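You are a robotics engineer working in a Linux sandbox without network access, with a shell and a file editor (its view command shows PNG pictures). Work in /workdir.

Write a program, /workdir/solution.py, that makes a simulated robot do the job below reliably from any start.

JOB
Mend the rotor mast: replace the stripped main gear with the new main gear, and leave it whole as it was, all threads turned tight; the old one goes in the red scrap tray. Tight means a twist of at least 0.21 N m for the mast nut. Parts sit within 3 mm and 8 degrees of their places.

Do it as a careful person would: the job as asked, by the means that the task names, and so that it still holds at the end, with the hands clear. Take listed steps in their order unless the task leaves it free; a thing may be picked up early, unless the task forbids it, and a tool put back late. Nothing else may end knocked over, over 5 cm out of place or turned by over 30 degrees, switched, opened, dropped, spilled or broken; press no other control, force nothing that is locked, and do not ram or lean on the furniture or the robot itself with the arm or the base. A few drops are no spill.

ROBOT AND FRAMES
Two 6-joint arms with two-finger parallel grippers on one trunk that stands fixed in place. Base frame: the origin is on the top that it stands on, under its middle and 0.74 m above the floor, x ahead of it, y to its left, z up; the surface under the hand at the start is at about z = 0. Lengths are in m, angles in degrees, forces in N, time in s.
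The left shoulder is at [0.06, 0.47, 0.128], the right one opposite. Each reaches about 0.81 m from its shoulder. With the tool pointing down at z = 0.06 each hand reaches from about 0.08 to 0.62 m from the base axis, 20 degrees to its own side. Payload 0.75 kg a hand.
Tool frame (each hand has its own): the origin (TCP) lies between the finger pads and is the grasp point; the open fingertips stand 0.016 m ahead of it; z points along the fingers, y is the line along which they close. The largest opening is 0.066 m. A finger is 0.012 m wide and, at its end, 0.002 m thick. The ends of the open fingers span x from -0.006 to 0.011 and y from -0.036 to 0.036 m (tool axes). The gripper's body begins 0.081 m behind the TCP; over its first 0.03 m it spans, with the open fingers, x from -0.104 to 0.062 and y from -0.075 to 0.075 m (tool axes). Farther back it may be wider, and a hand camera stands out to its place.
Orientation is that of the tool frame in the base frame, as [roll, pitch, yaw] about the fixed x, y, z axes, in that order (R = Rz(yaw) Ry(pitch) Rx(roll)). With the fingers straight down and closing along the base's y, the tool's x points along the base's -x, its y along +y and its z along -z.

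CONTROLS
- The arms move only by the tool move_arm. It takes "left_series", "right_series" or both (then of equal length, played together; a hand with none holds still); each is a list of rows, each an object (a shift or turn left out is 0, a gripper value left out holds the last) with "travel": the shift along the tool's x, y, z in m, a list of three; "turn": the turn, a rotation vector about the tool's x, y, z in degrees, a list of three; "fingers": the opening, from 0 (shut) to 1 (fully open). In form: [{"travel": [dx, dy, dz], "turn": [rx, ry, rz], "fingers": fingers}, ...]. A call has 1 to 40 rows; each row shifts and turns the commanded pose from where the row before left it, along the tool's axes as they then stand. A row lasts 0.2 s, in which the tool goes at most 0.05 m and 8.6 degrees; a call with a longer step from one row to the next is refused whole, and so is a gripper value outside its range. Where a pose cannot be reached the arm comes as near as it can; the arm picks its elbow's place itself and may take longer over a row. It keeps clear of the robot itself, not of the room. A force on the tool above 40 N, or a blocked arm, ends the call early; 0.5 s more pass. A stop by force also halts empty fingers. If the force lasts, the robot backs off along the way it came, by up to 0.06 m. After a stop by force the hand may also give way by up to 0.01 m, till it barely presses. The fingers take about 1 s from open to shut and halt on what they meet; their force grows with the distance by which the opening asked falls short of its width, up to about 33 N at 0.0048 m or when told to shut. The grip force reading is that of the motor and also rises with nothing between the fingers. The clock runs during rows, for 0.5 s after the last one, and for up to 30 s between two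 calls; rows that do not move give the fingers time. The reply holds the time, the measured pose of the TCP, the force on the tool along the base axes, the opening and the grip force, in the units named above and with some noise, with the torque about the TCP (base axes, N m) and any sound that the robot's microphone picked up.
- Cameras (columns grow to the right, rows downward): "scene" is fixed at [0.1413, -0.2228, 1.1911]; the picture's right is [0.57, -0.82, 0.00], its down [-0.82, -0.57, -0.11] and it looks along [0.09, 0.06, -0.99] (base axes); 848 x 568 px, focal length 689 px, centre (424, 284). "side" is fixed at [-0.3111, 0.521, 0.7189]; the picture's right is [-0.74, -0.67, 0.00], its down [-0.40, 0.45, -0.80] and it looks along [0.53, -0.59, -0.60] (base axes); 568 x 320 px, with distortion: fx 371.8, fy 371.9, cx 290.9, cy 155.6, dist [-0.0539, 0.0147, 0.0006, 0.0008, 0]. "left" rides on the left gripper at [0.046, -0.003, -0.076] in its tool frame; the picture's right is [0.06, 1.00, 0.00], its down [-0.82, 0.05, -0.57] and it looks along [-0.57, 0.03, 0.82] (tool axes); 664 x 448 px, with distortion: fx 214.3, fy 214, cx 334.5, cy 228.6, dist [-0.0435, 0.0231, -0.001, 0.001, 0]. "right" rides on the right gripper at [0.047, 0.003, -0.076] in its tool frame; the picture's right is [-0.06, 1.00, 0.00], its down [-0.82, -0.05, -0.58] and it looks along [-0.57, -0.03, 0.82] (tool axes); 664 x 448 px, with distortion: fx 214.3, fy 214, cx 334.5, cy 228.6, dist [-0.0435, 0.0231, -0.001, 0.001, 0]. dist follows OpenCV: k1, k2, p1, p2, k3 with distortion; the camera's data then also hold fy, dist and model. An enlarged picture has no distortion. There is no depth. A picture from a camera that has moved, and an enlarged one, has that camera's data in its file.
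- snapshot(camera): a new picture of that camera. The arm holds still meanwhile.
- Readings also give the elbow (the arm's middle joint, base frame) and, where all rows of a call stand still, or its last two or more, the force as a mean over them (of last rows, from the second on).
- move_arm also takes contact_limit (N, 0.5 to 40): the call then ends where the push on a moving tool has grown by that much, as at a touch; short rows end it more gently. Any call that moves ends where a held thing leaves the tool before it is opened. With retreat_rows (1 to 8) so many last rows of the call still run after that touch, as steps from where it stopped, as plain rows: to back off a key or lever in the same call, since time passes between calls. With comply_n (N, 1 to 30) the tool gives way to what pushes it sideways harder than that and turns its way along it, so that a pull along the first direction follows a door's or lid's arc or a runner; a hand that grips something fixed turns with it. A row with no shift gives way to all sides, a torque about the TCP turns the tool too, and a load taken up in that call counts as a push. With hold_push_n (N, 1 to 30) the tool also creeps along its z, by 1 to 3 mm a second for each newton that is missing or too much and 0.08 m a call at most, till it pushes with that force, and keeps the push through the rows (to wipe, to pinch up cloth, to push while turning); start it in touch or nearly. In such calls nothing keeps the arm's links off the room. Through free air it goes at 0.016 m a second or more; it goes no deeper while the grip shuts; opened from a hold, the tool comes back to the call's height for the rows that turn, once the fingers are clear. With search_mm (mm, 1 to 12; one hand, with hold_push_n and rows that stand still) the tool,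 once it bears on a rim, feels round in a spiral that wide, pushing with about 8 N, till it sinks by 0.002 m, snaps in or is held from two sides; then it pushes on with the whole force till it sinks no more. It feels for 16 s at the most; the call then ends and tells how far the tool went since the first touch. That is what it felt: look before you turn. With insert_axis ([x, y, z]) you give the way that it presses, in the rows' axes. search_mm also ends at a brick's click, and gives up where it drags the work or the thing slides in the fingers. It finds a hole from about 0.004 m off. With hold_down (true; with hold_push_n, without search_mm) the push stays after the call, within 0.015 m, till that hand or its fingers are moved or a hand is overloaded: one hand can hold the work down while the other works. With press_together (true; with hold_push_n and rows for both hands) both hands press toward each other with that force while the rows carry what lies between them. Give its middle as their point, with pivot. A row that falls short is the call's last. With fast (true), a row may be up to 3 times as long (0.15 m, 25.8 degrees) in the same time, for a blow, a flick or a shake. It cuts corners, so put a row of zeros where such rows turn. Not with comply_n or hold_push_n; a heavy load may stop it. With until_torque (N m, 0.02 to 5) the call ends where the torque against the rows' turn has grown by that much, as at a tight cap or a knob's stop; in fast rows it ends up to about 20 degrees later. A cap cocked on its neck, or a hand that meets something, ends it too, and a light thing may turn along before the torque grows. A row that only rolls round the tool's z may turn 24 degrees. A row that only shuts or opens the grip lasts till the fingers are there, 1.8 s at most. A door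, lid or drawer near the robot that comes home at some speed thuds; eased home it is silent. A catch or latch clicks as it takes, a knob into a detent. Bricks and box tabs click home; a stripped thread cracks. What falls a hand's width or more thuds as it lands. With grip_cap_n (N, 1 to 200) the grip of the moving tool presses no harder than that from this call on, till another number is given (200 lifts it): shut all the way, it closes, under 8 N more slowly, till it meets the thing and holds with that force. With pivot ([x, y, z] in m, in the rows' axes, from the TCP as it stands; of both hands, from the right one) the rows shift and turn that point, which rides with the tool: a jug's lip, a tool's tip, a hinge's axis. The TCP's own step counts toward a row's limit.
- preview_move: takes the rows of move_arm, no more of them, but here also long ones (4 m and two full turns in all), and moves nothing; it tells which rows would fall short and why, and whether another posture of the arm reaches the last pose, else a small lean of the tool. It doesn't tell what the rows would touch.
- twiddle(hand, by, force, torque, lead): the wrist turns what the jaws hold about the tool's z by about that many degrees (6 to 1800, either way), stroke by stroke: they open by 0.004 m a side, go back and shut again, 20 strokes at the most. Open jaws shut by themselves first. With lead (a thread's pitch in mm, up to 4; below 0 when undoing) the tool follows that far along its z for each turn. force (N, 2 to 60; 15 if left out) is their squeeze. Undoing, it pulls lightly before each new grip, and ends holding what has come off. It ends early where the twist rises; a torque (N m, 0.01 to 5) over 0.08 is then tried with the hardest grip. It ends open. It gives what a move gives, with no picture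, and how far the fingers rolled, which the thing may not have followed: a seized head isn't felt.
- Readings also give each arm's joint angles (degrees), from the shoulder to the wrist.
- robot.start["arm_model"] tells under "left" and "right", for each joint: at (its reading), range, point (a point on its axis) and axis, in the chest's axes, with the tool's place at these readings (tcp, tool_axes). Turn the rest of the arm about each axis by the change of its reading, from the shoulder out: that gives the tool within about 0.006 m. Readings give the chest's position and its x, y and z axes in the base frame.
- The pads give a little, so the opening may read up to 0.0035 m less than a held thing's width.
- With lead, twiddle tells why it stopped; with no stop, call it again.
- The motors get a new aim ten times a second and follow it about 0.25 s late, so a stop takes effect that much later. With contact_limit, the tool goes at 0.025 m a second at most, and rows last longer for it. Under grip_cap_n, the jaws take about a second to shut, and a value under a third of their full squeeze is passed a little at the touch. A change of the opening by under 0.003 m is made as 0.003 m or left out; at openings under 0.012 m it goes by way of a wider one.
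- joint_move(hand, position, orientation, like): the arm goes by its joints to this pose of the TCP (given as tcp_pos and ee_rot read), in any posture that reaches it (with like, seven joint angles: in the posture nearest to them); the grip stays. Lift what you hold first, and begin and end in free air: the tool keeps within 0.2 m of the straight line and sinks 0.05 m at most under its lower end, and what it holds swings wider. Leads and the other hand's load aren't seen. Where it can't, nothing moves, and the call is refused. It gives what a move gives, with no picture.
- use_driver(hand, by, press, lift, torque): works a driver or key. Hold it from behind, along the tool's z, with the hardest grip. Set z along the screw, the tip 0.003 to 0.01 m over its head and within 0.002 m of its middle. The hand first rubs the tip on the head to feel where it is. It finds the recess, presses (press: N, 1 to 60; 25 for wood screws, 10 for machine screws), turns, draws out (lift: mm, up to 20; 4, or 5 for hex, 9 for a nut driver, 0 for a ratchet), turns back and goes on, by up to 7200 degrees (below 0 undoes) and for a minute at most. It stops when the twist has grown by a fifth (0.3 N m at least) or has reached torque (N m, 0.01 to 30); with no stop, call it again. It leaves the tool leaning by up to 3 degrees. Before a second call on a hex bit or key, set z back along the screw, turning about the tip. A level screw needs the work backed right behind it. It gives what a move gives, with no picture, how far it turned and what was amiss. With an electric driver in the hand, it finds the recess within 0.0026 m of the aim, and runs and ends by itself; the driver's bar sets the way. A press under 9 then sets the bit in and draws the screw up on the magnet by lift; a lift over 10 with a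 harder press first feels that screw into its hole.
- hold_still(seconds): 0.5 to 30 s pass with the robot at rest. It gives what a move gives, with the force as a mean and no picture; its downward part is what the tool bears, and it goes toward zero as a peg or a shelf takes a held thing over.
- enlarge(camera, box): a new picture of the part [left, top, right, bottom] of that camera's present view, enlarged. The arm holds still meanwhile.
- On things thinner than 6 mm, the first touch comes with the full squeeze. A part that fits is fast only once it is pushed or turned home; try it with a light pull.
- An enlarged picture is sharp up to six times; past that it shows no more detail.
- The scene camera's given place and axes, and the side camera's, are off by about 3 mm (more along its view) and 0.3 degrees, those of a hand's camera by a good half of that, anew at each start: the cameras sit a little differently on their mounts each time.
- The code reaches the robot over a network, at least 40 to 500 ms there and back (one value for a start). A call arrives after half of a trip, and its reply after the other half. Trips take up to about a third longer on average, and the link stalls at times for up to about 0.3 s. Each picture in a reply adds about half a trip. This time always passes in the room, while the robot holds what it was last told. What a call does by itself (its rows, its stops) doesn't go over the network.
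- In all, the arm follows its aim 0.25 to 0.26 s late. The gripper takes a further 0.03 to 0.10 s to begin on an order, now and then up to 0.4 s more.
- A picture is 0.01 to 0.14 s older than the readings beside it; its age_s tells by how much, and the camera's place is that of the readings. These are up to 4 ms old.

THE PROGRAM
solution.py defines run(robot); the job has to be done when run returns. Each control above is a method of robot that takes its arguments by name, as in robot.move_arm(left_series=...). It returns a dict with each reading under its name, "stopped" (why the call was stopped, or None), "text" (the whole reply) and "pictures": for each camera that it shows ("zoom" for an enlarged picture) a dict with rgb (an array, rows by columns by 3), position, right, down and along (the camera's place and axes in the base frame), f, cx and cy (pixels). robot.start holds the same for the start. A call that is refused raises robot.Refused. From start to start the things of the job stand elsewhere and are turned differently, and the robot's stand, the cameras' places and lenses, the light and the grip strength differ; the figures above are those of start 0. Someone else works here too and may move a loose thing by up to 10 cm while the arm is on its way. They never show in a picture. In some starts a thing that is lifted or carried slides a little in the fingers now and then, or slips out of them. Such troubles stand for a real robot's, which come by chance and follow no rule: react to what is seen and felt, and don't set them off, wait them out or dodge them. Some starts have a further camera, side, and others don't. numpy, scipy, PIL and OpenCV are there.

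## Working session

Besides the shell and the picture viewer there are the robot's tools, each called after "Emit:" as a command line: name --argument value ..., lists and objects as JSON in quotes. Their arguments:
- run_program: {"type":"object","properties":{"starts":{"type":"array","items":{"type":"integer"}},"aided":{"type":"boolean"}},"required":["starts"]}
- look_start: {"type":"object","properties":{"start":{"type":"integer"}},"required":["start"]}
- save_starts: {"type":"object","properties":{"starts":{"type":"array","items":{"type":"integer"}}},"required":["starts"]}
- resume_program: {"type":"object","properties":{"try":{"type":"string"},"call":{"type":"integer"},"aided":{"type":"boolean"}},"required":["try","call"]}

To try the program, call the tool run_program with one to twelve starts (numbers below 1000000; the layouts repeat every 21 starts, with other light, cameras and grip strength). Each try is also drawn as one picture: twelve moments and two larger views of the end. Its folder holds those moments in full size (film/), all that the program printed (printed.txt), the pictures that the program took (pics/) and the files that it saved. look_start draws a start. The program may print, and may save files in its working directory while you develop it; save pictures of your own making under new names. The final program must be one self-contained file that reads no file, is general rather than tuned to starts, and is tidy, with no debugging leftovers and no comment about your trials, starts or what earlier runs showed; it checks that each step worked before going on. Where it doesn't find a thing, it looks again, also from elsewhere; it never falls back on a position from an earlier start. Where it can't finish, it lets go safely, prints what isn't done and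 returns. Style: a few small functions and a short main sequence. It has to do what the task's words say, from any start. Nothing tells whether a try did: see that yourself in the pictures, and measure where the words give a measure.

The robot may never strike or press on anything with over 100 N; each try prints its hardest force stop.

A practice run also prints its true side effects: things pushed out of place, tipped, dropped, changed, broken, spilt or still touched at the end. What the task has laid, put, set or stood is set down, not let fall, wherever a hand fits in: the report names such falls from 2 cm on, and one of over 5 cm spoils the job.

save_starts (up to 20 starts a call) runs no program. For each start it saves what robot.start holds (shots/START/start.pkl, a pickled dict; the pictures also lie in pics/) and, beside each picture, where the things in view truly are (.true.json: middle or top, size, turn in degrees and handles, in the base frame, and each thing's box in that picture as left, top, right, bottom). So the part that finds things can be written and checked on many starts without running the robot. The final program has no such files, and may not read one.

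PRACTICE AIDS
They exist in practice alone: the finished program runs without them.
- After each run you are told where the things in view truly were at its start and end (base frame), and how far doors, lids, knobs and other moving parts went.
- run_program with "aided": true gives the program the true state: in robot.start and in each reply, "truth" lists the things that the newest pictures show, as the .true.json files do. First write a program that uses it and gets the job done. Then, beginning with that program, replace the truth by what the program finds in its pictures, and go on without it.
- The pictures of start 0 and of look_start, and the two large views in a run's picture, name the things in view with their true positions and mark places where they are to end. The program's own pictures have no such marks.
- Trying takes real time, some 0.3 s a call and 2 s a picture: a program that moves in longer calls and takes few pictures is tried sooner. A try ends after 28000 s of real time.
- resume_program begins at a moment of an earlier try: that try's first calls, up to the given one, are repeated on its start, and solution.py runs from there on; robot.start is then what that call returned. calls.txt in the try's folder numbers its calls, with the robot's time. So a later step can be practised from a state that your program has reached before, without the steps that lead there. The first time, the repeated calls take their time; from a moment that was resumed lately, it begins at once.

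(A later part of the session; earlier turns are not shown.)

```bash
cd /workdir && sed -n 1,420p solution.py
```

```text
"""Replace the stripped main gear of the rotor mast by the new one.

All places are in the board's frame: its origin lies on the table under the middle of the stand's nest,
y runs along the board away from the tray, and z is up. The hands read their own pose only roughly, so
each picture first tells where the hand is over the board, and then where the thing in question is.
"""
from copy import copy
from itertools import cycle, product

import cv2
import numpy as np
from numpy.linalg import inv, norm
from scipy.spatial import ConvexHull
from scipy.spatial.transform import Rotation


class Trouble(Exception):
    """A step did not come out as it should."""


# ---------------------------------------------------------------- poses

def pose(x=0.0, y=0.0, z=0.0, yaw=0.0, pitch=0.0, roll=0.0):
    """A rigid transform, with its angles in degrees."""
    result = np.eye(4)
    for turn in np.diag(np.radians([roll, pitch, yaw])):
        result[:3, :3] = cv2.Rodrigues(turn)[0] @ result[:3, :3]
    result[:3, 3] = x, y, z
    return result


def shifted(start, change):
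    """The pose shifted by change[:3] and turned about its own origin by change[3:] (radians)."""
    result = start.copy()
    result[:3, :3] = cv2.Rodrigues(np.asarray(change[3:], float))[0] @ start[:3, :3]
    result[:3, 3] += change[:3]
    return result


def gap(start, end):
    """The change that takes one pose to the other."""
    turn = Rotation.from_matrix(end[:3, :3] @ start[:3, :3].T).as_rotvec()
    return np.r_[end[:3, 3] - start[:3, 3], turn]


def carry(frame, points):
    return points @ frame[:3, :3].T + frame[:3, 3]


def yaw_of(frame):
    return np.degrees(np.arctan2(frame[1, 0], frame[0, 0]))


def lean_of(frame):
    return np.degrees(np.arccos(np.clip(frame[2, 2], -1, 1)))


def wrap(angle, period=360):
    return (angle + period / 2) % period - period / 2


def spread(shift, turn):
    """The covariance of a pose that is unsure by so many metres and degrees."""
    return np.diag(np.r_[np.broadcast_to(shift, 3), np.radians(np.broadcast_to(turn, 3))] ** 2)


# ---------------------------------------------------------------- shapes
# An edge is an array of pairs: a point on it, and a second point just beside it along the edge.

def line(start, end, spacing=0.002):
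    start, way = np.array(start, float), np.subtract(end, start)
    count = max(2, int(norm(way) / spacing))
    points = start + np.outer((np.arange(count) + 0.5) / count, way)
    return np.stack([points, points + 1e-4 * way / norm(way)], 1)


def ring(radius, z, x=0.0, y=0.0):
    count = int(np.clip(radius * 3000, 16, 64))
    angle = np.linspace(0, 2 * np.pi, count, endpoint=False)[:, None] + [0, 1e-4 / radius]
    return np.stack([x + radius * np.cos(angle), y + radius * np.sin(angle), z + 0 * angle], 2)


def rectangle(x0, x1, y0, y1, z, spacing=0.003):
    corners = [(x0, y0, z), (x1, y0, z), (x1, y1, z), (x0, y1, z)]
    return np.vstack([line(corners[k - 1], corners[k], spacing) for k in range(4)])


class Box:
    """A solid that shows its top edges and hides what is behind it."""

    def __init__(self, x0, x1, y0, y1, z0, z1, frame=np.eye(4)):
        self.low, self.high, self.frame = np.array([x0, y0, z0]), np.array([x1, y1, z1]), frame

    def outline(self, eye):
        return rectangle(self.low[0], self.high[0], self.low[1], self.high[1], self.high[2])

    def passage(self, eye, rays):
        """Where each ray enters and leaves, as shares of its length."""
        ends = (np.array([self.low + 3e-4, self.high - 3e-4])[:, None] - eye) / rays
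        return ends.min(0).max(1), ends.max(0).min(1)


class Cylinder(Box):
    def __init__(self, radius, z0, z1, frame=np.eye(4)):
        super().__init__(-radius, radius, -radius, radius, z0 + 5e-4, z1 - 5e-4, frame)  # less the chamfers
        self.radius = radius

    def outline(self, eye):
        z0, z1, distance = self.low[2], self.high[2], norm(eye[:2])
        edges = [ring(self.radius, z0), ring(self.radius, z1)]
        if distance > 1.2 * self.radius:
            for angle in np.arctan2(eye[1], eye[0]) + np.arccos(self.radius / distance) * np.array([-1, 1]):
                x, y = self.radius * np.cos(angle), self.radius * np.sin(angle)
                edges.append(line((x, y, z0), (x, y, z1)))
        return np.vstack(edges)

    def passage(self, eye, rays):
        enter, leave = super().passage(eye, rays)
        a, b = (rays[:, :2] ** 2).sum(1), rays[:, :2] @ eye[:2]
        root = np.sqrt(np.maximum(b * b - a * (eye[:2] @ eye[:2] - (self.radius - 3e-4) ** 2), 0))
        return np.maximum(enter, (-b - root) / a), np.minimum(leave, (-b + root) / a)


class Shape:
    """Solids, the lines drawn on them, and spots that have the colour which tint() scores.
    A close-up is a finer shape that stands in for this one at short range."""

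    def __init__(self, solids=(), marks=(), tint=None, spots=None, close_up=None):
        self.solids, self.marks = list(solids), list(marks)
        self.tint, self.spots, self.close_up = tint, spots, close_up

    def __add__(self, other):
        return Shape(self.solids + other.solids, self.marks + other.marks)

    def at(self, frame):
        solids = [copy(solid) for solid in self.solids]
        for solid in solids:
            solid.frame = frame @ solid.frame
        return Shape(solids, [carry(frame, mark) for mark in self.marks])

    def edges(self, eye):
        """The edges that face an eye at that place."""
        if self.close_up and norm(eye) < 0.17:
            return self.close_up.edges(eye)
        edges = np.vstack(self.marks + [carry(solid.frame, solid.outline(carry(inv(solid.frame), eye)))
                                        for solid in self.solids])
        return edges[~self.hides(eye, edges[:, 0])]

    def hides(self, eye, points):
        hidden = np.zeros(len(points), bool)
        for solid in self.solids:
            back = inv(solid.frame)
            origin = carry(back, eye)
            enter, leave = solid.passage(origin, carry(back, points) - origin + 1e-9)
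            hidden |= np.maximum(enter, 0) < np.minimum(leave, 1)
        return hidden


# ---------------------------------------------------------------- pictures

def sample(image, pixels):
    pixels = np.clip(pixels, -9, 9999).astype(np.float32)
    return cv2.remap(image, pixels, None, cv2.INTER_LINEAR, borderMode=cv2.BORDER_REPLICATE)


class View:
    """A picture, less what lies within the given outlines (points in the camera's frame)."""

    def __init__(self, picture, outlines=()):
        self.lens = picture
        self.image = cv2.GaussianBlur(picture['rgb'].astype(np.float32), (0, 0), 0.8)
        self.clear = np.pad(np.ones_like(self.image[3:-3, 3:-3, 0]), 3)
        for outline in outlines:
            cv2.fillPoly(self.clear, [np.rint(self.project(outline)).astype(np.int32)], 0)

    def project(self, points):
        lens, depth = self.lens, np.maximum(points[..., 2], 1e-3)
        x, y = points[..., 0] / depth, points[..., 1] / depth
        if 'dist' in lens:
            k1, k2, p1, p2, k3 = lens['dist']
            r = x * x + y * y
            gain = 1 + k1 * r + k2 * r ** 2 + k3 * r ** 3
            x, y = (x * gain + 2 * p1 * x * y + p2 * (r + 2 * x * x),
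                    y * gain + 2 * p2 * x * y + p1 * (r + 2 * y * y))
        return np.stack([lens['cx'] + lens['f'] * x, lens['cy'] + lens.get('fy', lens['f']) * y], -1) - 0.5

    def shows(self, points, screens=()):
        """Which of the points (camera frame) are in the picture and not behind one of the screens."""
        seen = (points[:, 2] > 0.02) & (sample(self.clear, self.project(points[None]))[0] > 0.9)
        for shape, frame in screens:
            back = inv(frame)
            seen &= ~shape.hides(back[:3, 3], carry(back, points))
        return seen

    def colour(self, shape, frame):
        """How well the picture has the colour of the shape, which is at that pose in the camera's frame."""
        spots = carry(frame, shape.spots)
        tints = shape.tint(sample(self.image, self.project(spots[None]))[0])[self.shows(spots)]
        return tints.sum() / max(len(tints), 1)

    def match(self, edges, reach):
        """For each edge point: the normal, how far along it the picture has an edge, and how clearly."""
        pixels = self.project(edges)
        along = pixels[:, 1] - pixels[:, 0]
        along /= norm(along, axis=1, keepdims=True) + 1e-12
        normal = along[:, ::-1] * [-1, 1]
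        steps = np.arange(-reach - 2, reach + 2.1, 0.5)
        across = pixels[:, :1] + steps[:, None] * normal[:, None]
        profile = sum(sample(self.image, across + side * along[:, None]) for side in (-1.5, 0, 1.5)) / 3
        slope = 2 * norm(np.gradient(profile, axis=1), axis=2)
        before, here, after = slope[:, :-2], slope[:, 1:-1], slope[:, 2:]
        steps = steps[1:-1]
        peak = (here >= before) & (here > after) & (here > 4) & (abs(steps) <= reach)
        merit = peak * np.sqrt(np.minimum(here, 40)) * np.exp(-(steps / reach) ** 2)
        best = np.arange(len(edges)), merit.argmax(1)
        fine = (before - after)[best] / np.minimum((before - 2 * here + after)[best], -1e-6) / 4
        return normal, steps[best[1]] + fine * peak[best], peak[best] * np.minimum(here[best] / 12, 1)


def camera_of(picture):
    """The camera's pose in the base frame, as the picture gives it."""
    result = pose(*picture['position'])
    result[:3, :3] = Rotation.from_matrix(np.c_[picture['right'], picture['down'], picture['along']]).as_matrix()
    return result


def refine(views, shape, seen, doubt, screens, guess, reaches):
    """Adjust guess till the shape, at seen(guess) in the camera's frame, lies on the pictures' edges.

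    doubt is the covariance of guess about zero. Returns the new guess, its covariance, and the share of
    the shape's edges that the pictures bear out.
    """
    known = inv(doubt)
    for reach in reaches:
        frame = seen(guess)
        edges = shape.edges(inv(frame)[:3, 3])
        shown = [(view, edges[view.shows(carry(frame, edges[:, 0]), screens)]) for view in views]
        shown = [(view, edges) for view, edges in shown if len(edges) > 8]
        if not shown:
            return guess, doubt, 0.0
        for _ in range(2):
            frame, nudged = seen(guess), [seen(guess + 1e-5 * unit) for unit in np.eye(len(guess))]
            rows = []
            for view, edges in shown:
                normal, offset, clarity = view.match(carry(frame, edges), reach)
                pixels = view.project(np.array([carry(other, edges[:, 0]) for other in [frame] + nudged]))
                rows.append(np.c_[((pixels[1:] - pixels[0]) * normal).sum(2).T / 1e-5, offset, clarity])
            rows = np.vstack(rows)
            slopes, offset, clarity = rows[:, :-2], rows[:, -2], rows[:, -1]
            step = np.zeros(len(guess))
            for scale in reach / np.array([2, 3, 4, 4]):
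                weight = clarity / (1 + ((offset - slopes @ step) / scale) ** 2) ** 2 / max(scale, 1.5) ** 2
                sureness = slopes.T @ (slopes * weight[:, None]) + known
                step = np.linalg.solve(sureness, slopes.T @ (weight * offset) - known @ guess)
            guess = guess + step
    return guess, inv(sureness), np.mean(clarity * np.exp(-((offset - slopes @ step) / 1.3) ** 2))


def fit(views, shape, seen, doubt, screens=(), starts=6):
    """The best of many refinements, which begin at guesses that are scattered as the doubt says: about zero at
    first, and then about the best so far. Further views then sharpen the best ones and settle their distance."""
    def ranked(results):
        return sorted(results, key=lambda result: -result[2])

    def attempt(guess, reaches, views=views):
        return refine(views, shape, seen, doubt, screens, guess, reaches)

    steps = np.random.default_rng(0).multivariate_normal(np.zeros(len(doubt)), doubt, starts)
    steps[0], results = 0, []
    for index, (step, reaches) in enumerate(zip(steps, cycle([(5, 3), (10, 5, 3), (20, 10, 5, 3)]))):
        guess = step if index <= starts / 2 else results[0][0] + 0.4 * step
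        results = ranked(results + [attempt(guess, reaches, views[:1])])
    if len(views) == 1:
        return attempt(results[0][0], [2.5])
    results = ranked(attempt(result[0], (reach, 4, 2.5)) for result, reach in zip(results, (4, 9, 6)))
    best = results[0][0] * [1, 1, 1, 0, 0, 1]
    away = np.array([norm(seen(best + 1e-4 * unit)[:3, 3]) - norm(seen(best)[:3, 3]) for unit in np.eye(6)]) / 1e-4
    return ranked(results + [attempt(best + way * away, (9, 4, 2.5)) for way in np.linspace(-0.006, 0.009, 6)])[0]


def search(view, camera, shape, around, radius, cell, yaws=(0,)):
    """The upright pose within radius of around at which the shape suits the view best, and its score."""
    edges = shape.edges(carry(inv(around), camera[:3, 3]))
    edges = edges[abs(edges[:, 1, 2] - edges[:, 0, 2]) < 1e-6]
    margin, span = int(norm(edges[:, 0, :2], axis=1).max() / cell) + 2, 2 * int(radius / cell) + 1
    steps = (np.arange(span + 2 * margin) - span // 2 - margin) * cell
    grid = np.stack(np.meshgrid(steps, steps, [0.0], indexing='ij'), -1)[:, :, 0] + around[:3, 3]
    tints, grains = {}, {}
    for level in set(np.r_[edges[:, 0, 2], shape.spots[:, 2]].round(5)):
        pixels = view.project(carry(inv(camera), grid + [0, 0, level]))
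        top, clear = cv2.GaussianBlur(sample(view.image, pixels), (0, 0), 0.7), sample(view.clear, pixels)
        grain = ((np.gradient(top, axis=1) - 1j * np.gradient(top, axis=0)) ** 2).sum(2)
        tints[level], grains[level] = clear * shape.tint(top), clear * grain / (abs(grain) + 60)

    def layers(maps, points):
        for (i, j), z in zip(np.rint(points[:, :2] / cell).astype(int) + margin, points[:, 2].round(5)):
            yield maps[z][i:i + span, j:j + span]

    best = -1.0, around
    for yaw in yaw_of(around) + np.array(yaws):
        turned = carry(pose(yaw=yaw), edges)
        along = (turned[:, 1] - turned[:, 0]) @ [1e4, -1e4j, 0]
        lines = sum(layer * way ** 2 for layer, way in zip(layers(grains, turned[:, 0]), along)).real
        colour = sum(layers(tints, carry(pose(yaw=yaw), shape.spots)))
        score = lines / len(edges) * colour / len(shape.spots)
        i, j = np.unravel_index(score.argmax(), score.shape)
        if score[i, j] > best[0]:
            best = score[i, j], pose(*grid[i + margin, j + margin], yaw)
    return best[1], best[0]


# ---------------------------------------------------------------- what the things look like

def hue(weights, least, width=0.08):
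    """Scores pixels from 0 to 1 by how far a mix of their colour shares exceeds least."""
    return lambda rgb: np.clip((rgb @ weights / (rgb.max(-1) + 10) - least) / width, 0, 1)


def dark(rgb):
    return np.clip((90 - rgb.max(-1)) / 30, 0, 1)


def pale(rgb):
    return np.clip((rgb.min(-1) / (rgb.max(-1) + 10) - 0.65) / 0.1, 0, 1)


def gear_shape(tint):
    hub, bore, rim = Cylinder(0.016, 0.0097, 0.0286), ring(0.0054, 0.028), ring(0.0481, 0.0106)
    holes, sinks = ([ring(radius, 0.010, y=y) for y in (-0.028, 0.028)] for radius in (0.0035, 0.0044))
    spokes = [carry(pose(yaw=yaw), line((0.018, y, 0.011), (0.046, y, 0.011), 0.003))
              for yaw, y in product(range(0, 360, 60), (-0.0015, 0.0015))]
    close_up = Shape([hub], [bore, rim, ring(0.0546, 0.010)[::2]] + sinks + spokes)
    return Shape([hub, Cylinder(0.0546, 0, 0.010)], [bore, rim[::2]] + holes, tint, ring(0.04, 0.010)[::4, 0], close_up)


def head_shape():
    solids = [Cylinder(0.016, 0, 0.029)]
    for yaw in (0, 180):
        solids += [Cylinder(0.010, 0.0205, 0.0505, pose(z=0.0145, yaw=yaw, roll=90)),
                   Box(-0.0094, 0.0094, 0.050, 0.0764, 0.004, 0.0228, pose(yaw=yaw))]
    return Shape(solids, [], dark, line((0, -0.06, 0.023), (0, 0.06, 0.023), 0.008)[:, 0])


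def swashplate_shape():
    links = [Cylinder(0.0018, 0.0257, 0.0335, pose(z=0.006, yaw=yaw, pitch=90)) for yaw in (-60, 60, 180)]
    return Shape([Cylinder(0.0258, 0, 0.012), Cylinder(0.018, 0.012, 0.020), Cylinder(0.0095, 0.020, 0.036)] + links,
                 [], hue([-1, 0, 1], 0.4), ring(0.022, 0.012)[::4, 0])


def board_shape():
    cleats = [Box(0.0512, 0.0605, -0.048, 0.048, 0.010, 0.019, pose(yaw=yaw)) for yaw in (0, 180)]
    cleats += [Box(-0.04, 0.04, 0.0612, 0.0705, 0.010, 0.019, pose(yaw=yaw)) for yaw in (0, 180)]
    spots = np.vstack([line((0.13, -0.33, 0.010), (0.13, 0.33, 0.010), 0.04),
                       line((-0.03, 0.10, 0.010), (-0.03, 0.33, 0.010), 0.04)])[:, 0]
    return Shape(cleats, [rectangle(-0.069, 0.179, -0.354, 0.354, 0.0102, 0.006)], hue([-1, 0, 1], 0.0), spots)


def stand_shape():
    pins = [Cylinder(0.0029, 0.036, 0.046, pose(y=y)) for y in (-0.028, 0.028)]
    return Shape([Cylinder(0.0328, 0.0325, 0.0365), Cylinder(0.005, 0.036, 0.155), Cylinder(0.004, 0.155, 0.165)]
                 + pins).at(pose(z=0.010))


def fingers_shape(width):
    marks = []
    for side in (-1, 1):
        y = side * width / 2
        marks += [line((-0.0013, y, 0.016), (0.0083, y, 0.016), 0.0012),
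                  line((-0.0013, y, 0.016), (-0.0073, y, -0.019)),
                  line((0.0083, y + side * 0.0027, 0.016), (0.0154, y + side * 0.0117, -0.014))]
    return Shape([], marks)


def finger_outlines(width):
    """What each finger hides from the hand's camera, in the tool's frame."""
    outline = np.array([(-0.002, -0.0005, 0.017), (0.0095, -0.0005, 0.017), (0.0095, 0.004, 0.017),
                        (0.017, 0.013, -0.014), (0.021, 0.046, -0.03), (0.024, 0.07, -0.05),
                        (-0.02, 0.07, -0.07), (-0.017, -0.0005, -0.07)]) + [0, width / 2, 0]
    return outline, outline * [1, -1, 1]


def hand_points(width):
    """Points on the fingers and the palm, in the tool's frame."""
    profile = [(z, np.interp(z, [-0.081, -0.04, -0.014, 0.016], [0.045, 0.035, 0.013, 0.003]))
               for z in np.linspace(-0.08, 0.016, 25)]
    fingers = [(x, side * (width / 2 + share * thickness), z)
               for x, side, share, (z, thickness) in product((-0.006, 0.012), (-1, 1), (0, 1), profile)]
    palm = product(np.linspace(-0.104, 0.062, 22), np.linspace(-0.075, 0.075, 20), (-0.081, -0.13))
    return np.array(fingers + list(palm))


RED = hue([1, -1, 0], 0.4)
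BOARD = board_shape()
STAND = stand_shape()
TRAY = Shape([], [rectangle(-0.075, 0.075, -0.075, 0.075, 0.025, 0.005)], RED,
             rectangle(-0.064, 0.064, -0.064, 0.064, 0.004, 0.025)[:, 0])
NUT = Shape([Cylinder(0.016, 0, 0.014)], [ring(0.0044, 0.014)], hue([0.5, 0.5, -1], 0.25), ring(0.011, 0.014)[::3, 0])
HEAD = head_shape()
SWASHPLATE = swashplate_shape()
BLOCK = Shape([Cylinder(0.0148, 0, 0.028)], [ring(0.0105, 0.028), ring(0.0062, 0.028)], RED,
              ring(0.0127, 0.028)[::3, 0])
OLD_GEAR = gear_shape(hue([0.5, 0.5, -1], 0.15))
NEW_GEAR = gear_shape(pale)


# ---------------------------------------------------------------- the arms

JOINTS = [0, 1, 3, 4, 5, 6]
SLACK = 0.02  # the fingers open so much wider than a part
FIRST_DOUBT = np.diag(np.r_[np.radians([1.0, 1.0, 1.0, 2.5, 2.0, 3.0]), 0.008, 0.006, 0.004] ** 2)


def tool_pose(x, y, z, heading, tilt=0.0):
    """The fingers point down and lean by tilt toward heading, where the camera looks too."""
    return pose(x, y, z, heading, 180 - tilt)


class Arm:
    """Moves a tool to true poses in the board's frame, through the play and the false readings of the joints."""
```

```bash
cd /workdir && sed -n 420,800p solution.py
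```

```text
    def __init__(self, robot, side):
        self.robot, self.side, self.model = robot, side, robot.start['arm_model'][side]
        self.note(robot.start)
        self.command = self.felt
        self.board = pose()
        self.faults = np.zeros(9)  # by how much the six joint readings and the board's place are off
        self.doubt = FIRST_DOUBT

    def note(self, reply):
        self.felt = pose(*reply[self.side + '_tcp_pos'], *reply[self.side + '_ee_rot'][::-1])
        self.angles = np.radians(reply[self.side + '_joint angles'])[JOINTS]
        self.width, self.twist = reply[self.side + '_width'], -self.felt[:3, 2] @ reply[self.side + '_moment']
        self.chest = pose(*reply['chest position'])

    def kinematics(self, angles):
        """The tool's pose at these joint angles, and how each of the nine faults moves it there."""
        frame, lines = self.chest, []
        for joint, angle in zip(JOINTS, angles):
            axis, point = np.array(self.model['axis'][joint]), np.array(self.model['point'][joint])
            lines.append((frame[:3, :3] @ axis, carry(frame, point)))
            turn = axis * (angle - np.radians(self.model['at'][joint]))
            frame = frame @ shifted(pose(*point), np.r_[0, 0, 0, turn]) @ pose(*-point)
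        tool = pose(*self.model['tcp'])
        tool[:3, :3] = np.transpose(self.model['tool_axes'])
        tool = frame @ tool
        effects = [np.r_[np.cross(axis, tool[:3, 3] - point), axis] for axis, point in lines]
        return tool, np.c_[np.transpose(effects), np.eye(6, 3)]

    def posture(self, felt, angles):
        """The joint angles near the given ones that read as this pose, and the effects of the faults there."""
        for _ in range(4):
            tool, effects = self.kinematics(angles)
            angles = angles + np.linalg.lstsq(effects[:, :6], gap(tool, felt), rcond=1e-3)[0]
        return angles, effects

    def tool(self, change=0.0):
        """Where the tool truly is."""
        return inv(self.board) @ shifted(self.felt, self.posture(self.felt, self.angles)[1] @ self.faults + change)

    @staticmethod
    def lead(effects, ways=0.0):
        """How far the command has to lie beyond the tool, against the arm's sag and against the friction of
        joints that are heading these ways. Both grow at the shoulder as the arm stretches."""
        lever = abs(effects[2, 1])
        play, sag = np.array([0.2, 0.55 + lever, 0.42, 0.18, 0.18, 0.18]), np.array([0, 0.75 - 3.2 * lever, 0, 0, 0, 0])
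        return effects[:, :6] @ np.radians(ways * play + sag)

    def relaxed(self):
        """The command under which the tool stays where it is and presses on nothing."""
        return shifted(self.felt, self.lead(self.posture(self.felt, self.angles)[1]))

    def send(self, rows, **options):
        """Play the rows; tells whether they ran to their end."""
        for first in range(0, len(rows), 40):
            reply = self.robot.move_arm(**{self.side + '_series': rows[first:first + 40]}, **options)
            self.note(reply)
            if reply['stopped']:
                self.command = self.felt
                return False
        return True

    def follow(self, aims):
        rows = []
        for aim in aims:
            start, change = self.command, gap(self.command, aim)
            count = int(max(norm(change[:3]) / 0.048, np.degrees(norm(change[3:])) / 8.4)) + 1
            for share in np.arange(1, count + 1) / count:
                before, self.command = self.command, shifted(start, share * change)
                step = gap(pose(), inv(before) @ self.command)
                rows.append({'travel': step[:3].tolist(), 'turn': np.degrees(step[3:]).tolist()})
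        return self.send(rows)

    def glide(self, goal, pace=0.03, free=True):
        """One straight move. A free one ends relaxed, and its miss corrects the idea of the command."""
        start = self.tool()
        change = gap(start, goal)
        count = int(max(norm(change[:3]) / pace, np.degrees(norm(change[3:])) / 6)) + 1
        angles, effects = self.posture(self.felt, self.angles)
        aims, ways = [], np.zeros(6)
        for share in np.arange(1, count + 1) / count:
            before = angles
            for _ in range(2):
                felt = shifted(self.board @ shifted(start, share * change), -effects @ self.faults)
                angles, effects = self.posture(felt, angles)
            ways += (np.sign(angles - before) - ways) * np.minimum(abs(angles - before) / np.radians(0.1), 1)
            aims.append(shifted(felt, self.lead(effects, ways)))
        if not self.follow(aims + aims[-1:] + [aims[-1], shifted(felt, self.lead(effects))] * free):
            return False
        if free:
            excess = np.linalg.lstsq(effects[:, :6], gap(felt, self.felt), rcond=1e-3)[0]
            self.command = shifted(self.command, effects[:, :6] @ np.clip(0.35 * excess, -0.005, 0.005))
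        return True

    def move(self, goal, within, pace=0.03):
        """Go through free air, till the tool is within that distance sideways and twice that in height."""
        for attempt in range(5):
            arrived = self.glide(goal, pace)
            miss = gap(goal, self.tool())
            if not arrived or attempt > 0 and norm(miss[:3]) > within + 0.007:
                raise Trouble(f'the {self.side} arm does not get to its goal')
            if max(norm(miss[:2]), abs(miss[2]) / 2, norm(miss[3:]) * 0.06) < within:
                return

    def ceiling(self, goal):
        """The greatest height to which the arm can raise the tool over this pose."""
        shoulder, elbow, wrist = np.array(self.model['point'])[[1, 3, 5]]
        span = norm(elbow - shoulder) + norm(wrist - elbow) - 0.008
        way = carry(inv(self.chest) @ self.board @ goal, np.array([0, 0, -norm(self.model['tcp'] - wrist)])) - shoulder
        return goal[2, 3] - way[2] + np.sqrt(max(span ** 2 - way[:2] @ way[:2], 0))

    def lift(self, height):
        """Rise straight up to that height."""
        start = self.tool()
        rise = min(height, self.ceiling(start)) - start[2, 3]
        if rise > 0.003:
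            for level in np.linspace(0, rise, int(rise / 0.06) + 2)[1:]:
                if not self.glide(pose(z=level) @ start, 0.01, free=False):
                    raise Trouble(f'the {self.side} hand is caught')

    def roll(self, angle, step=23.0, **options):
        """Turn the wrist alone; a positive angle drives a nut down."""
        count = int(abs(angle) / step) + 1
        self.command = self.command @ pose(yaw=angle)
        return self.send([{'turn': [0, 0, angle / count]}] * count, **options)

    def wrist(self):
        return np.degrees(self.angles[5])

    def fingers(self, width):
        self.send([{'fingers': min(width / 0.066, 1.0)}])


class Hand(Arm):
    """An arm with its camera, and the part that it holds."""

    def __init__(self, robot, side):
        super().__init__(robot, side)
        self.eye = None  # the camera's pose in the tool's frame
        self.part = self.hold = None  # the held part, and its pose in the tool's frame

    def send(self, rows, **options):
        finished = super().send(rows, **options)
        if self.part and abs(self.width - self.part.width) > 0.005:
            raise Trouble(f'the {self.release().name} is not between the fingers')
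        return finished

    def view(self, picture):
        return View(picture, [carry(inv(self.eye), outline) for outline in finger_outlines(self.width)])

    def snapshot(self):
        return self.view(self.robot.snapshot(camera=self.side)['pictures'][self.side])

    def enlarge(self, view, frame, radius):
        """An enlarged view of a thing of that radius, which is at that pose in the camera's frame."""
        size, point = np.array(view.clear.shape[::-1]), carry(frame, np.array([0, 0, 0.01]))
        half = size * np.clip(view.lens['f'] * min(radius + 0.022, 0.07) / norm(point) / size[1], 1 / 12, 1 / 3)
        middle = np.clip(view.project(point), half, size - half)
        box = [int(value) for value in np.r_[middle - half, middle + half]]
        return self.view(self.robot.enlarge(camera=self.side, box=box)['pictures']['zoom'])

    def calibrate(self):
        """Learn from the sight of the fingers where the camera sits."""
        self.fingers(0.045)
        picture = self.robot.snapshot(camera=self.side)['pictures'][self.side]
        self.eye = inv(self.felt) @ camera_of(picture)
        close = self.enlarge(View(picture), inv(self.eye) @ pose(z=-0.01), 0.018)
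        change, _, support = fit([View(picture), View(close.lens)], fingers_shape(self.width),
                                 lambda change: inv(shifted(self.eye, change)), spread(0.002, 0.05), starts=10)
        if support > 0.5:
            self.eye = shifted(self.eye, change)

    def screens(self):
        return [(self.part.shape, inv(self.eye) @ self.hold)] if self.part else []

    def locate(self, views, landmarks, least=0.35):
        """Correct the idea of where the tool is by the sight of known things; tells whether they were seen."""
        effects = self.posture(self.felt, self.angles)[1]
        tool = self.board @ self.tool()
        doubt = self.doubt + np.diag(np.r_[np.radians([0.07] * 3 + [0.15] * 3), [0.0003] * 3] ** 2)
        before = effects @ doubt @ effects.T
        starts = int(np.clip(np.degrees(np.trace(before[3:, 3:]) ** 0.5) * 14, 3, 60))
        change, after, support = fit(
            views, landmarks, lambda change: inv(shifted(tool, change) @ self.eye) @ self.board,
            before, self.screens(), starts)
        if support > least:
            gain = doubt @ effects.T @ inv(before)
            self.faults, self.doubt = self.faults + gain @ change, doubt - gain @ (before - after) @ gain.T
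        return support > least

    def camera(self):
        return self.tool() @ self.eye

    def check_hold(self, view):
        """Measure how the part sits between the fingers; tells whether it was seen."""
        part = self.part
        close = self.enlarge(view, inv(self.eye) @ self.hold, part.radius)
        on_axis = np.kron(spread(0.004, 5)[2:4, 2:4], np.outer(self.hold[:3, 2], self.hold[:3, 2]))
        change, _, support = fit([view, close], part.shape, lambda change: inv(self.eye) @ shifted(self.hold, change),
                                 spread([0.0025, 0.001, 0.0025], [1, 5, 1]) + on_axis, starts=40)
        if support > 0.35:
            self.hold = shifted(self.hold, change)
        return support > 0.35

    def lower(self, place):
        """Lower the held part straight to the place till it bears on something; returns how far above it is then."""
        goal = place @ inv(self.hold)
        start = self.tool()[2, 3] - goal[2, 3]
        levels = np.linspace(start - 0.014, 0.006, int(start / 0.025) + 1) if start > 0.022 else []
        for level in [*levels, -0.006]:
            going = self.glide(pose(z=level) @ goal, 0.004 if level < 0 else 0.007, free=False)
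            height = self.tool()[2, 3] - goal[2, 3]
            if not going or height - level > 0.006:
                break
        return height

    def release(self):
        """Open the fingers, and note where the part comes to lie."""
        part, self.part = self.part, None
        part.settle(self.tool() @ self.hold)
        self.follow([self.relaxed()])
        self.fingers(part.width + SLACK)
        return part


# ---------------------------------------------------------------- the bench

BOARD_TOP = 0.010
TRAY_FLOOR = 0.014
MAST_TOP = 0.175
CLEAR = 0.225  # a tool at this height passes over the mast with any part
TURNS = 0, 15, -15, 30, -30, 45, -45, 60, -60, 90, -90
ROOM = 0.008  # the gap that the hand and its load keep from other things


def over_board(points):
    return (abs(points[..., :2] - [0.055, 0]) < [0.13, 0.36]).all()


class Thing:
    """period: the turn after which it looks the same; seat: the height of its place on the mast;
    pad: how high on it the fingers take it; width: what the grip then reads;
    aside: the x, y and yaw at which it waits on the board."""

    def __init__(self, name, shape, period, seat=None, pad=0.0, width=0.0, aside=(0, 0, 0)):
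        self.name, self.shape, self.period, self.seat, self.pad, self.width = name, shape, period, seat, pad, width
        self.aside = pose(*aside[:2], BOARD_TOP, aside[2])
        outlines = [carry(solid.frame, solid.outline(np.zeros(3))) for solid in shape.solids] or shape.marks
        columns = [np.vstack([outline[:, 0], outline[:, 0] * [1, 1, 0] - [0, 0, 0.01]]) for outline in outlines]
        self.hulls, self.points = [ConvexHull(column).equations for column in columns], np.vstack(columns)
        self.radius = norm(self.points[:, :2], axis=1).max()
        self.place = None  # while it is held, or not yet found

    def distance(self, points):
        """About how far the points are from the thing, or from what lies beneath it."""
        points = carry(inv(self.place), points)
        points[:, 2] = np.maximum(points[:, 2], 0)
        return min((points @ hull[:, :3].T + hull[:, 3]).max(1).min() for hull in self.hulls)

    def on_mast(self):
        return self.seat is not None and self.place is not None and norm(self.place[:2, 3]) < 0.01

    def seated(self):
        return (self.on_mast() and abs(self.place[2, 3] - self.seat) < 0.004
                and (not self.period or abs(wrap(yaw_of(self.place), self.period)) < 4))

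    def settle(self, frame):
        """Expect the thing straight below that pose."""
        x, y, z = frame[:3, 3]
        if np.hypot(x, y) < 0.01:
            self.place = pose(z=min(z, self.seat + 0.007 * (self.shape is NUT)), yaw=yaw_of(frame))
        else:
            self.place = pose(x, y, BOARD_TOP * over_board(frame[:3, 3]), yaw_of(frame))

    def grasp(self, heading, tilt=0.0):
        """The tool's pose that has the part between the pads."""
        pads = tool_pose(0, 0, max(self.pad, 0.009 + abs(tilt) * 0.00014), heading - yaw_of(self.place), tilt)
        return self.place @ pads @ pose(0 if self.shape is NUT else -0.003, 0, -0.010)


class Bench:
    """The two hands, and what is known of the things on the board."""

    def __init__(self, robot):
        self.robot, self.left, self.right = robot, Hand(robot, 'left'), Hand(robot, 'right')
        self.nut = Thing('mast nut', NUT, 0, 0.167, 0.0095, 0.0304, (0.135, -0.2, 0))
        self.head = Thing('rotor head', HEAD, 180, 0.138, 0.010, 0.0313, (0.13, -0.07, 0))
        self.swashplate = Thing('swashplate', SWASHPLATE, 120, 0.102, 0.0298, 0.0182, (0.04, -0.125, -90))
        self.block = Thing('bearing block', BLOCK, 0, 0.074, 0.018, 0.029, (-0.04, -0.125, -90))
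        self.old_gear = Thing('stripped gear', OLD_GEAR, 180, 0.046, 0.021, 0.0313, (0.13, 0.07, 0))
        self.new_gear = Thing('new gear', NEW_GEAR, 180, 0.046, 0.021, 0.0313, (0.07, 0.2, 0))
        self.tray = Thing('scrap tray', TRAY, 90)
        self.stand = Thing('stand', Shape([Box(-0.0605, 0.0605, -0.0705, 0.0705, 0, 0.024)]) + STAND, 180)
        stack = [self.old_gear, self.block, self.swashplate, self.head, self.nut]
        self.things = stack + [self.new_gear, self.tray, self.stand]
        self.stand.place = pose()
        for part in stack:
            part.place = pose(z=part.seat)

    def landmarks(self, without=None):
        return sum((part.shape.at(pose(z=part.place[2, 3], yaw=yaw_of(part.place)))
                    for part in self.things if part.on_mast() and part is not without), BOARD + STAND)

    def room(self, points, without=None):
        """How far the points keep from all things, up to what is enough."""
        return min([ROOM] + [thing.distance(points) for thing in self.things
                             if thing.place is not None and thing is not without])


# ---------------------------------------------------------------- getting about

def rest(hand):
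    """Take the hand up and aside, out of the way of the other hand and of the scene camera."""
    hand.lift(CLEAR)
    side = 1 if hand.side == 'left' else -1
    hand.move(inv(hand.board) @ tool_pose(0.28, side * 0.45, 0.28, 0), 0.02)


def travel(hand, goal):
    """Go to the goal from above, and over the mast where the way leads past it."""
    start = hand.tool()
    way = np.linspace(start[:2, 3], goal[:2, 3], 20)
    if norm(way[-1] - way[0]) > 0.03 or np.degrees(norm(gap(start, goal)[3:])) > 20:
        height = max(goal[2, 3], CLEAR if norm(way, axis=1).min() < 0.19 else start[2, 3])
        hand.lift(height)
        rise = min(height, hand.ceiling(goal)) - goal[2, 3]
        if rise > 0.01:
            hand.move(pose(z=rise) @ goal, 0.01)
    hand.move(goal, 0.004)


def hover(hand, place, heading):
    """Go to where the hand's camera overlooks a place, leaning the hand if that is far off."""
    for tilt in (0, 16, 32):
        goal = tool_pose(*place[:2, 3], CLEAR if norm(place[:2, 3]) < 0.1 else 0.14, heading, tilt)
        if hand.ceiling(goal) > goal[2, 3]:
            break
    travel(hand, goal)


# ---------------------------------------------------------------- finding things

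def spot(views, camera, thing, around, radius, turned=True, screens=()):
    """Seek a thing, perhaps turned, within radius of around and note its place; tells whether it was seen."""
    yaws = np.arange(-thing.period / 2, thing.period / 2, 4) if thing.period and turned else [0]
    turn, lean = 3 if thing.period else 0.01, 4 if thing.radius > 0.05 else 1
    rough = search(views[0], camera, thing.shape, around, radius, max(0.001, radius / 130), yaws)[0]
    doubt = spread(0.002, [lean, lean, turn])
    if norm(around[:2, 3]) < 0.01 and radius < 0.01:
        rough, doubt = pose(z=around[2, 3], yaw=yaw_of(rough)), spread([0.001, 0.001, 0.004], [0.3, 0.3, turn])
    change, _, support = fit(views, thing.shape, lambda change: inv(camera) @ shifted(rough, change),
                             doubt, screens, starts=16)
    place = shifted(rough, change)
    if support < 0.4 or views[0].colour(thing.shape, inv(camera) @ place) < 0.4:
        return False
    thing.place = place
    return True


def sight(bench, hand, thing, afresh=False):
    """Measure a thing's place, after getting the hand's bearings from the same picture.
    Sought afresh, it may have been shifted and turned."""
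    views, landmarks = [hand.snapshot()], bench.landmarks(thing)
    hand.locate(views, landmarks)
    camera, radius = hand.camera(), 0.006 if thing.on_mast() else 0.12 if afresh else 0.01
    if radius < 0.02:
        views.append(hand.enlarge(views[0], inv(camera) @ thing.place, thing.radius))
    around = pose(*thing.place[:3, 3], yaw_of(thing.place))
    return spot(views, camera, thing, around, radius, afresh, [(landmarks, inv(camera))] + hand.screens())


def overview(bench, things):
    """Seek loose things with the scene camera; tells whether all were seen."""
    picture = bench.robot.snapshot(camera='scene')['pictures']['scene']
    view, camera = View(picture), inv(bench.left.board) @ camera_of(picture)
    return all([spot([view], camera, thing, pose(0.05, 0, BOARD_TOP), 0.45) for thing in things])


def whereabouts(bench, hand, thing):
    """The places at which to look for a thing, the likeliest first."""
    yaw, side = 0, 1 if hand.side == 'left' else -1
```

```bash
cd /workdir && sed -n 800,1120p solution.py
```

```text
    yaw, side = 0, 1 if hand.side == 'left' else -1
    if thing.place is not None:
        yaw = yaw_of(thing.place)
        yield thing.place
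    rest(hand)
    if overview(bench, [thing]):
        yield thing.place
    if thing.seat:
        yield pose(z=thing.seat, yaw=yaw)
    for y, x in product((0.13, 0.27, 0.0), (0.11, -0.05)):
        if norm([x, y]) > 0.1:
            yield pose(x, side * y, BOARD_TOP, yaw)


def find(bench, hand, thing, heading):
    for place in whereabouts(bench, hand, thing):
        thing.place = place
        hover(hand, place, heading)
        if sight(bench, hand, thing, afresh=True):
            return
    thing.place = None
    raise Trouble(f'the {thing.name} was not found')


def find_board(bench):
    for name in ('scene', 'right', 'left'):
        picture = bench.robot.snapshot(camera=name)['pictures'][name]
        view, camera = View(picture), camera_of(picture)
        rough = search(view, camera, BOARD, pose(0.35), 0.35, 0.005, range(-180, 180, 2))[0]
        change, _, support = fit([view], BOARD, lambda change: inv(camera) @ shifted(rough, change),
                                 spread([0.006, 0.006, 1e-4], [0.01, 0.01, 1]))
        if support > 0.5:
            return shifted(rough, change)
    raise Trouble('the board was not found')


def get_bearings(bench, hand, outlooks):
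    """Learn how the hand's readings are off, from two good looks at the board."""
    looks = 0
    for least, outlook in product((0.68, 0.6), outlooks):
        travel(hand, tool_pose(*outlook))
        looks += hand.locate([hand.snapshot()], bench.landmarks(), least)
        if looks == 2:
            return
    raise Trouble(f'the {hand.side} camera does not make out the board')


# ---------------------------------------------------------------- handling parts

def pick(bench, hand, part, heading, tilts=(0,), turns=TURNS):
    """Take up a part that has just been found. Where room is short, the hand turns from its heading,
    opens less, or leans by another than the first tilt. Returns the tilt."""
    def merit(way):
        slack, tilt, turn = way
        room = bench.room(carry(part.grasp(heading + turn, tilt), hand_points(part.width + slack)), part)
        return room - 0.003 * (slack < SLACK) - 0.005 * (tilt != tilts[0])

    ways = list(product((SLACK, SLACK / 2), tilts, turns))
    slack, tilt, turn = ways[0] if part.on_mast() else max(ways, key=merit)
    hand.fingers(part.width + slack)
    travel(hand, pose(z=0.03) @ part.grasp(heading + turn, tilt))
    if not sight(bench, hand, part):
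        raise Trouble(f'the {part.name} is not where it was')
    grasp, height = part.grasp(heading + turn, tilt), CLEAR if part.on_mast() else 0.09
    hand.move(pose(z=0.012) @ grasp, 0.002, 0.01)
    hand.move(grasp, 0.0012, 0.005)
    hand.part, hand.hold, part.place = part, inv(grasp) @ part.place, None
    hand.fingers(0)
    hand.lift(height)
    return tilt


def free_place(bench, hand):
    """Where the held part is to wait, or the next place at which it and the opening hand have room."""
    part, steps = hand.part, np.arange(-0.2, 0.201, 0.01)
    points = np.vstack([part.points, carry(inv(hand.hold), hand_points(part.width + SLACK))])
    for shift in sorted(product(steps, steps), key=norm):
        place = pose(*shift) @ part.aside
        if (over_board(carry(place, part.points)) and hand.ceiling(place @ inv(hand.hold)) > 0.14
                and bench.room(carry(place, points)) > ROOM - 0.002):
            return place
    raise Trouble(f'there is no room for the {part.name}')


def bring(bench, hand, place):
    """Carry the part to the place, and see there how it is held; tells whether that was seen."""
    travel(hand, place @ inv(hand.hold))
    view = hand.snapshot()
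    hand.locate([view], bench.landmarks())
    return hand.check_hold(view)


def set_down(bench, hand, place):
    bring(bench, hand, pose(z=0.05) @ place)
    hand.move(pose(z=0.012) @ place @ inv(hand.hold), 0.003, 0.015)
    if hand.lower(place) > 0.008:
        raise Trouble(f'something is in the way of the {hand.part.name}')
    hand.release()
    hand.lift(0.1)


def thread_on(bench, hand, seat):
    """Slide the held part down the mast to its seat. Where it sticks, lift it off and aim anew."""
    top, taken = pose(z=MAST_TOP - seat[2, 3]) @ seat, hand.hold
    for _ in range(3):
        if bring(bench, hand, pose(z=0.025) @ top):
            if lean_of(inv(taken) @ hand.hold) > 6:
                raise Trouble(f'the {hand.part.name} has tipped between the fingers')
            hand.move(pose(z=0.006) @ top @ inv(hand.hold), 0.001, 0.01)
            if hand.lower(seat) < 0.004:
                return
            hand.lift(CLEAR)
    raise Trouble(f'the {hand.part.name} does not go down the mast')


def check_seat(bench, hand, part, afresh):
    if not (sight(bench, hand, part, afresh) and part.seated()):
        raise Trouble(f'the {part.name} does not sit right')


def grip_nut(bench, wrist):
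    """Measure the nut on the mast, and take it with the wrist wound to that angle."""
    hand, nut = bench.right, bench.nut
    hand.fingers(0.046)
    hand.roll(wrist - hand.wrist())
    if not sight(bench, hand, nut):
        raise Trouble('the nut is not on the mast')
    hand.move(tool_pose(*nut.place[:2, 3], nut.place[2, 3] + 0.0195, yaw_of(hand.tool()) + 180), 0.001)
    hand.fingers(0)


def leave_nut(hand):
    hand.fingers(0.046)
    hand.follow([hand.relaxed()])
    hand.lift(CLEAR)
    hand.roll(-hand.wrist())


def let_go(bench, hand):
    """Get clear of the work with an empty hand."""
    hand.doubt = hand.doubt + FIRST_DOUBT / 25
    hand.follow([hand.relaxed()])
    if not hand.part:
        hand.fingers(0.05)
    hand.lift(CLEAR if norm(hand.tool()[:2, 3]) < 0.1 else 0.1)
    if abs(hand.wrist()) > 120:
        hand.roll(-hand.wrist())
    if hand.part:
        set_down(bench, hand, free_place(bench, hand))


# ---------------------------------------------------------------- the job

GEAR_TILT = 32  # leaning so far, the palm passes the mast while the fingers hold a gear at its foot
TIGHT = 0.33  # N m over the twist of the running nut


def survey(bench):
    for hand in (bench.left, bench.right):
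        rest(hand)
        hand.calibrate()
    bench.left.board = bench.right.board = find_board(bench)
    overview(bench, [bench.new_gear, bench.tray])
    get_bearings(bench, bench.right, [(0.05, -0.1, 0.25, 90), (0, -0.02, 0.24, 90), (-0.03, -0.05, 0.25, 45)])
    if bench.tray.place is None:
        find(bench, bench.right, bench.tray, 60)


def unscrew(bench):
    hand, nut, heights = bench.right, bench.nut, []
    hover(hand, nut.place, 90)
    while len(heights) < 7 or heights[-2] < nut.seat + 0.0053:
        if len(heights) > 12:
            raise Trouble('the nut does not come loose')
        grip_nut(bench, 165)
        heights.append(nut.place[2, 3])
        hand.roll(-330)
    leave_nut(hand)


def take(bench, part):
    """Find one of the parts that sit above the gear, and take it with the right hand."""
    find(bench, bench.right, part, 60)
    turns = TURNS[:3] if part is bench.head else TURNS
    if pick(bench, bench.right, part, 90 + np.clip(yaw_of(part.place), -90, 90), (0, 16, 32, -16), turns):
        raise Trouble(f'the {part.name} was hemmed in, and has to be taken anew with the hand upright')


def take_off(bench, part):
    take(bench, part)
    set_down(bench, bench.right, free_place(bench, bench.right))


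def scrap(bench):
    hand, gear, tray = bench.right, bench.old_gear, bench.tray
    find(bench, hand, tray, 62)
    find(bench, hand, gear, 62)
    pick(bench, hand, gear, 62, [GEAR_TILT * gear.on_mast()])
    set_down(bench, hand, pose(*tray.place[:2, 3], TRAY_FLOOR, yaw_of(hand.tool() @ hand.hold)))
    gear.place[2, 3] = TRAY_FLOOR
    for thing in (tray, gear):
        find(bench, hand, thing, 62)
    if abs((inv(tray.place) @ gear.place)[:2, 3]).max() > 0.02 or lean_of(gear.place) > 6:
        raise Trouble('the stripped gear does not lie in the tray')
    rest(hand)


def fit_gear(bench):
    hand, gear = bench.left, bench.new_gear
    get_bearings(bench, hand, [(0.05, 0.3, 0.22, -90), (0, 0.12, 0.22, -70), (0, 0.2, 0.23, -45)])
    find(bench, hand, gear, -69)
    if not gear.on_mast():
        gear.place = gear.place @ pose(yaw=wrap(yaw_of(gear.place), 180) - yaw_of(gear.place))
        pick(bench, hand, gear, -60 + yaw_of(gear.place) / 2)
        set_down(bench, hand, free_place(bench, hand))
        for z in (0.22, 0.14):
            travel(hand, tool_pose(0, 0, z, -69, GEAR_TILT))
            hand.locate([hand.snapshot()], bench.landmarks())
        find(bench, hand, gear, -69)
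    if not gear.seated():
        pick(bench, hand, gear, -69 + wrap(yaw_of(gear.place), 180), [GEAR_TILT], [0])
        thread_on(bench, hand, pose(z=gear.seat))
        hand.release()
        hand.lift(hand.tool()[2, 3] + 0.03)
        check_seat(bench, hand, gear, afresh=False)
    rest(hand)


def refit(bench, part):
    hand = bench.right
    take(bench, part)
    thread_on(bench, hand, pose(z=part.seat))
    hand.release()
    hand.lift(CLEAR)
    check_seat(bench, hand, part, afresh=True)


def start_nut(bench):
    hand = bench.right
    take(bench, bench.nut)
    travel(hand, tool_pose(0, 0, CLEAR, 90))
    hand.roll(-165 - hand.wrist())
    thread_on(bench, hand, pose(z=MAST_TOP - 0.001, yaw=yaw_of(hand.tool() @ hand.hold)))
    hand.roll(330, 12, until_torque=0.15)
    hand.release()


def wring(hand, twist):
    """Turn the held nut on in small steps; tells whether it bore that twist."""
    for _ in range(int(min(80, 165 - hand.wrist()) / 4)):
        hand.roll(4)
        if hand.twist > twist:
            return True
    return False


def tighten(bench):
    hand, nut, running = bench.right, bench.nut, []
    for _ in range(14):
        grip_nut(bench, -165)
        hand.glide(pose(z=-0.002) @ hand.tool(), free=False)
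        if hand.roll(330, 12, until_torque=0.1):
            running.append(hand.twist)
        elif wring(hand, np.median(running or 0.05) + TIGHT):
            break
    else:
        raise Trouble('the nut does not come tight')
    leave_nut(hand)
    for part in (nut, bench.head):
        check_seat(bench, hand, part, afresh=True)
    rest(hand)


STEPS = [
    ('find the work', survey),
    ('unscrew the nut', unscrew),
    ('take off the nut', lambda bench: take_off(bench, bench.nut)),
    ('take off the head', lambda bench: take_off(bench, bench.head)),
    ('take off the swashplate', lambda bench: take_off(bench, bench.swashplate)),
    ('take off the block', lambda bench: take_off(bench, bench.block)),
    ('scrap the old gear', scrap),
    ('fit the new gear', fit_gear),
    ('refit the block', lambda bench: refit(bench, bench.block)),
    ('refit the swashplate', lambda bench: refit(bench, bench.swashplate)),
    ('refit the head', lambda bench: refit(bench, bench.head)),
    ('start the nut', start_nut),
    ('tighten the nut', tighten),
]


def succeeds(bench, action, *arguments):
    try:
        action(bench, *arguments)
    except (Trouble, bench.robot.Refused) as trouble:
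        print(trouble)
        return False
    return True


def persist(bench, step):
    """Try a step a few times, getting clear of the work after each failure; tells whether it was done."""
    for _ in range(6):
        if succeeds(bench, step):
            return True
        for hand in (bench.left, bench.right):
            any(succeeds(bench, let_go, hand) for _ in range(3))
    return False


def run(robot):
    bench = Bench(robot)
    for index, (_, step) in enumerate(STEPS):
        if not persist(bench, step):
            print('not done:', ', '.join(name for name, _ in STEPS[index:]))
            break
```

```bash
cd /workdir; ls runs/031_start201; tail -n 75 runs/031_start201/calls.txt | cut -c1-220
```

```text
calls.txt
film
film.png
pics
printed.txt
solution.py
368 593.3 s enlarge
369 595.5 s move_arm
370 597.0 s move_arm
371 598.6 s move_arm
372 600.3 s move_arm
373 601.0 s move_arm
374 602.2 s move_arm
375 603.9 s move_arm
376 605.5 s move_arm
377 605.5 s snapshot
378 605.8 s enlarge
379 609.5 s move_arm
380 611.4 s move_arm
381 611.5 s snapshot
382 613.4 s move_arm
383 615.9 s move_arm
384 617.7 s move_arm
385 617.8 s snapshot
386 618.0 s enlarge
387 619.1 s move_arm
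388 619.9 s move_arm
389 620.6 s move_arm
390 621.4 s move_arm
391 623.3 s move_arm
392 625.1 s move_arm
393 627.5 s move_arm
394 627.6 s snapshot
395 630.1 s move_arm
396 631.9 s move_arm
397 635.3 s move_arm
398 635.4 s snapshot
399 639.2 s move_arm
400 640.8 s move_arm
401 642.1 s move_arm
402 642.2 s snapshot
403 644.2 s move_arm
404 646.5 s move_arm
405 646.5 s snapshot
406 646.9 s enlarge
407 648.0 s move_arm
408 648.7 s move_arm
409 649.5 s move_arm
410 650.3 s move_arm
411 652.7 s move_arm
412 654.1 s move_arm
413 654.2 s snapshot
414 656.8 s move_arm
415 660.8 s move_arm
416 660.9 s snapshot
417 664.9 s move_arm
418 666.7 s move_arm
419 667.4 s move_arm
420 668.2 s move_arm
421 669.0 s move_arm
422 669.8 s move_arm
423 671.0 s move_arm
424 673.1 s move_arm
425 674.9 s move_arm
426 675.7 s move_arm
427 676.4 s move_arm
428 677.2 s move_arm
429 678.0 s move_arm
430 680.0 s move_arm
431 681.6 s move_arm
432 682.4 s move_arm
433 683.2 s move_arm
434 684.0 s move_arm
435 684.8 s move_arm
436 685.8 s move_arm
437 687.6 s move_arm
438 689.2 s move_arm
439 690.0 s move_arm
440 690.7 s move_arm
441 691.6 s move_arm
442 692.4 s move_arm
```

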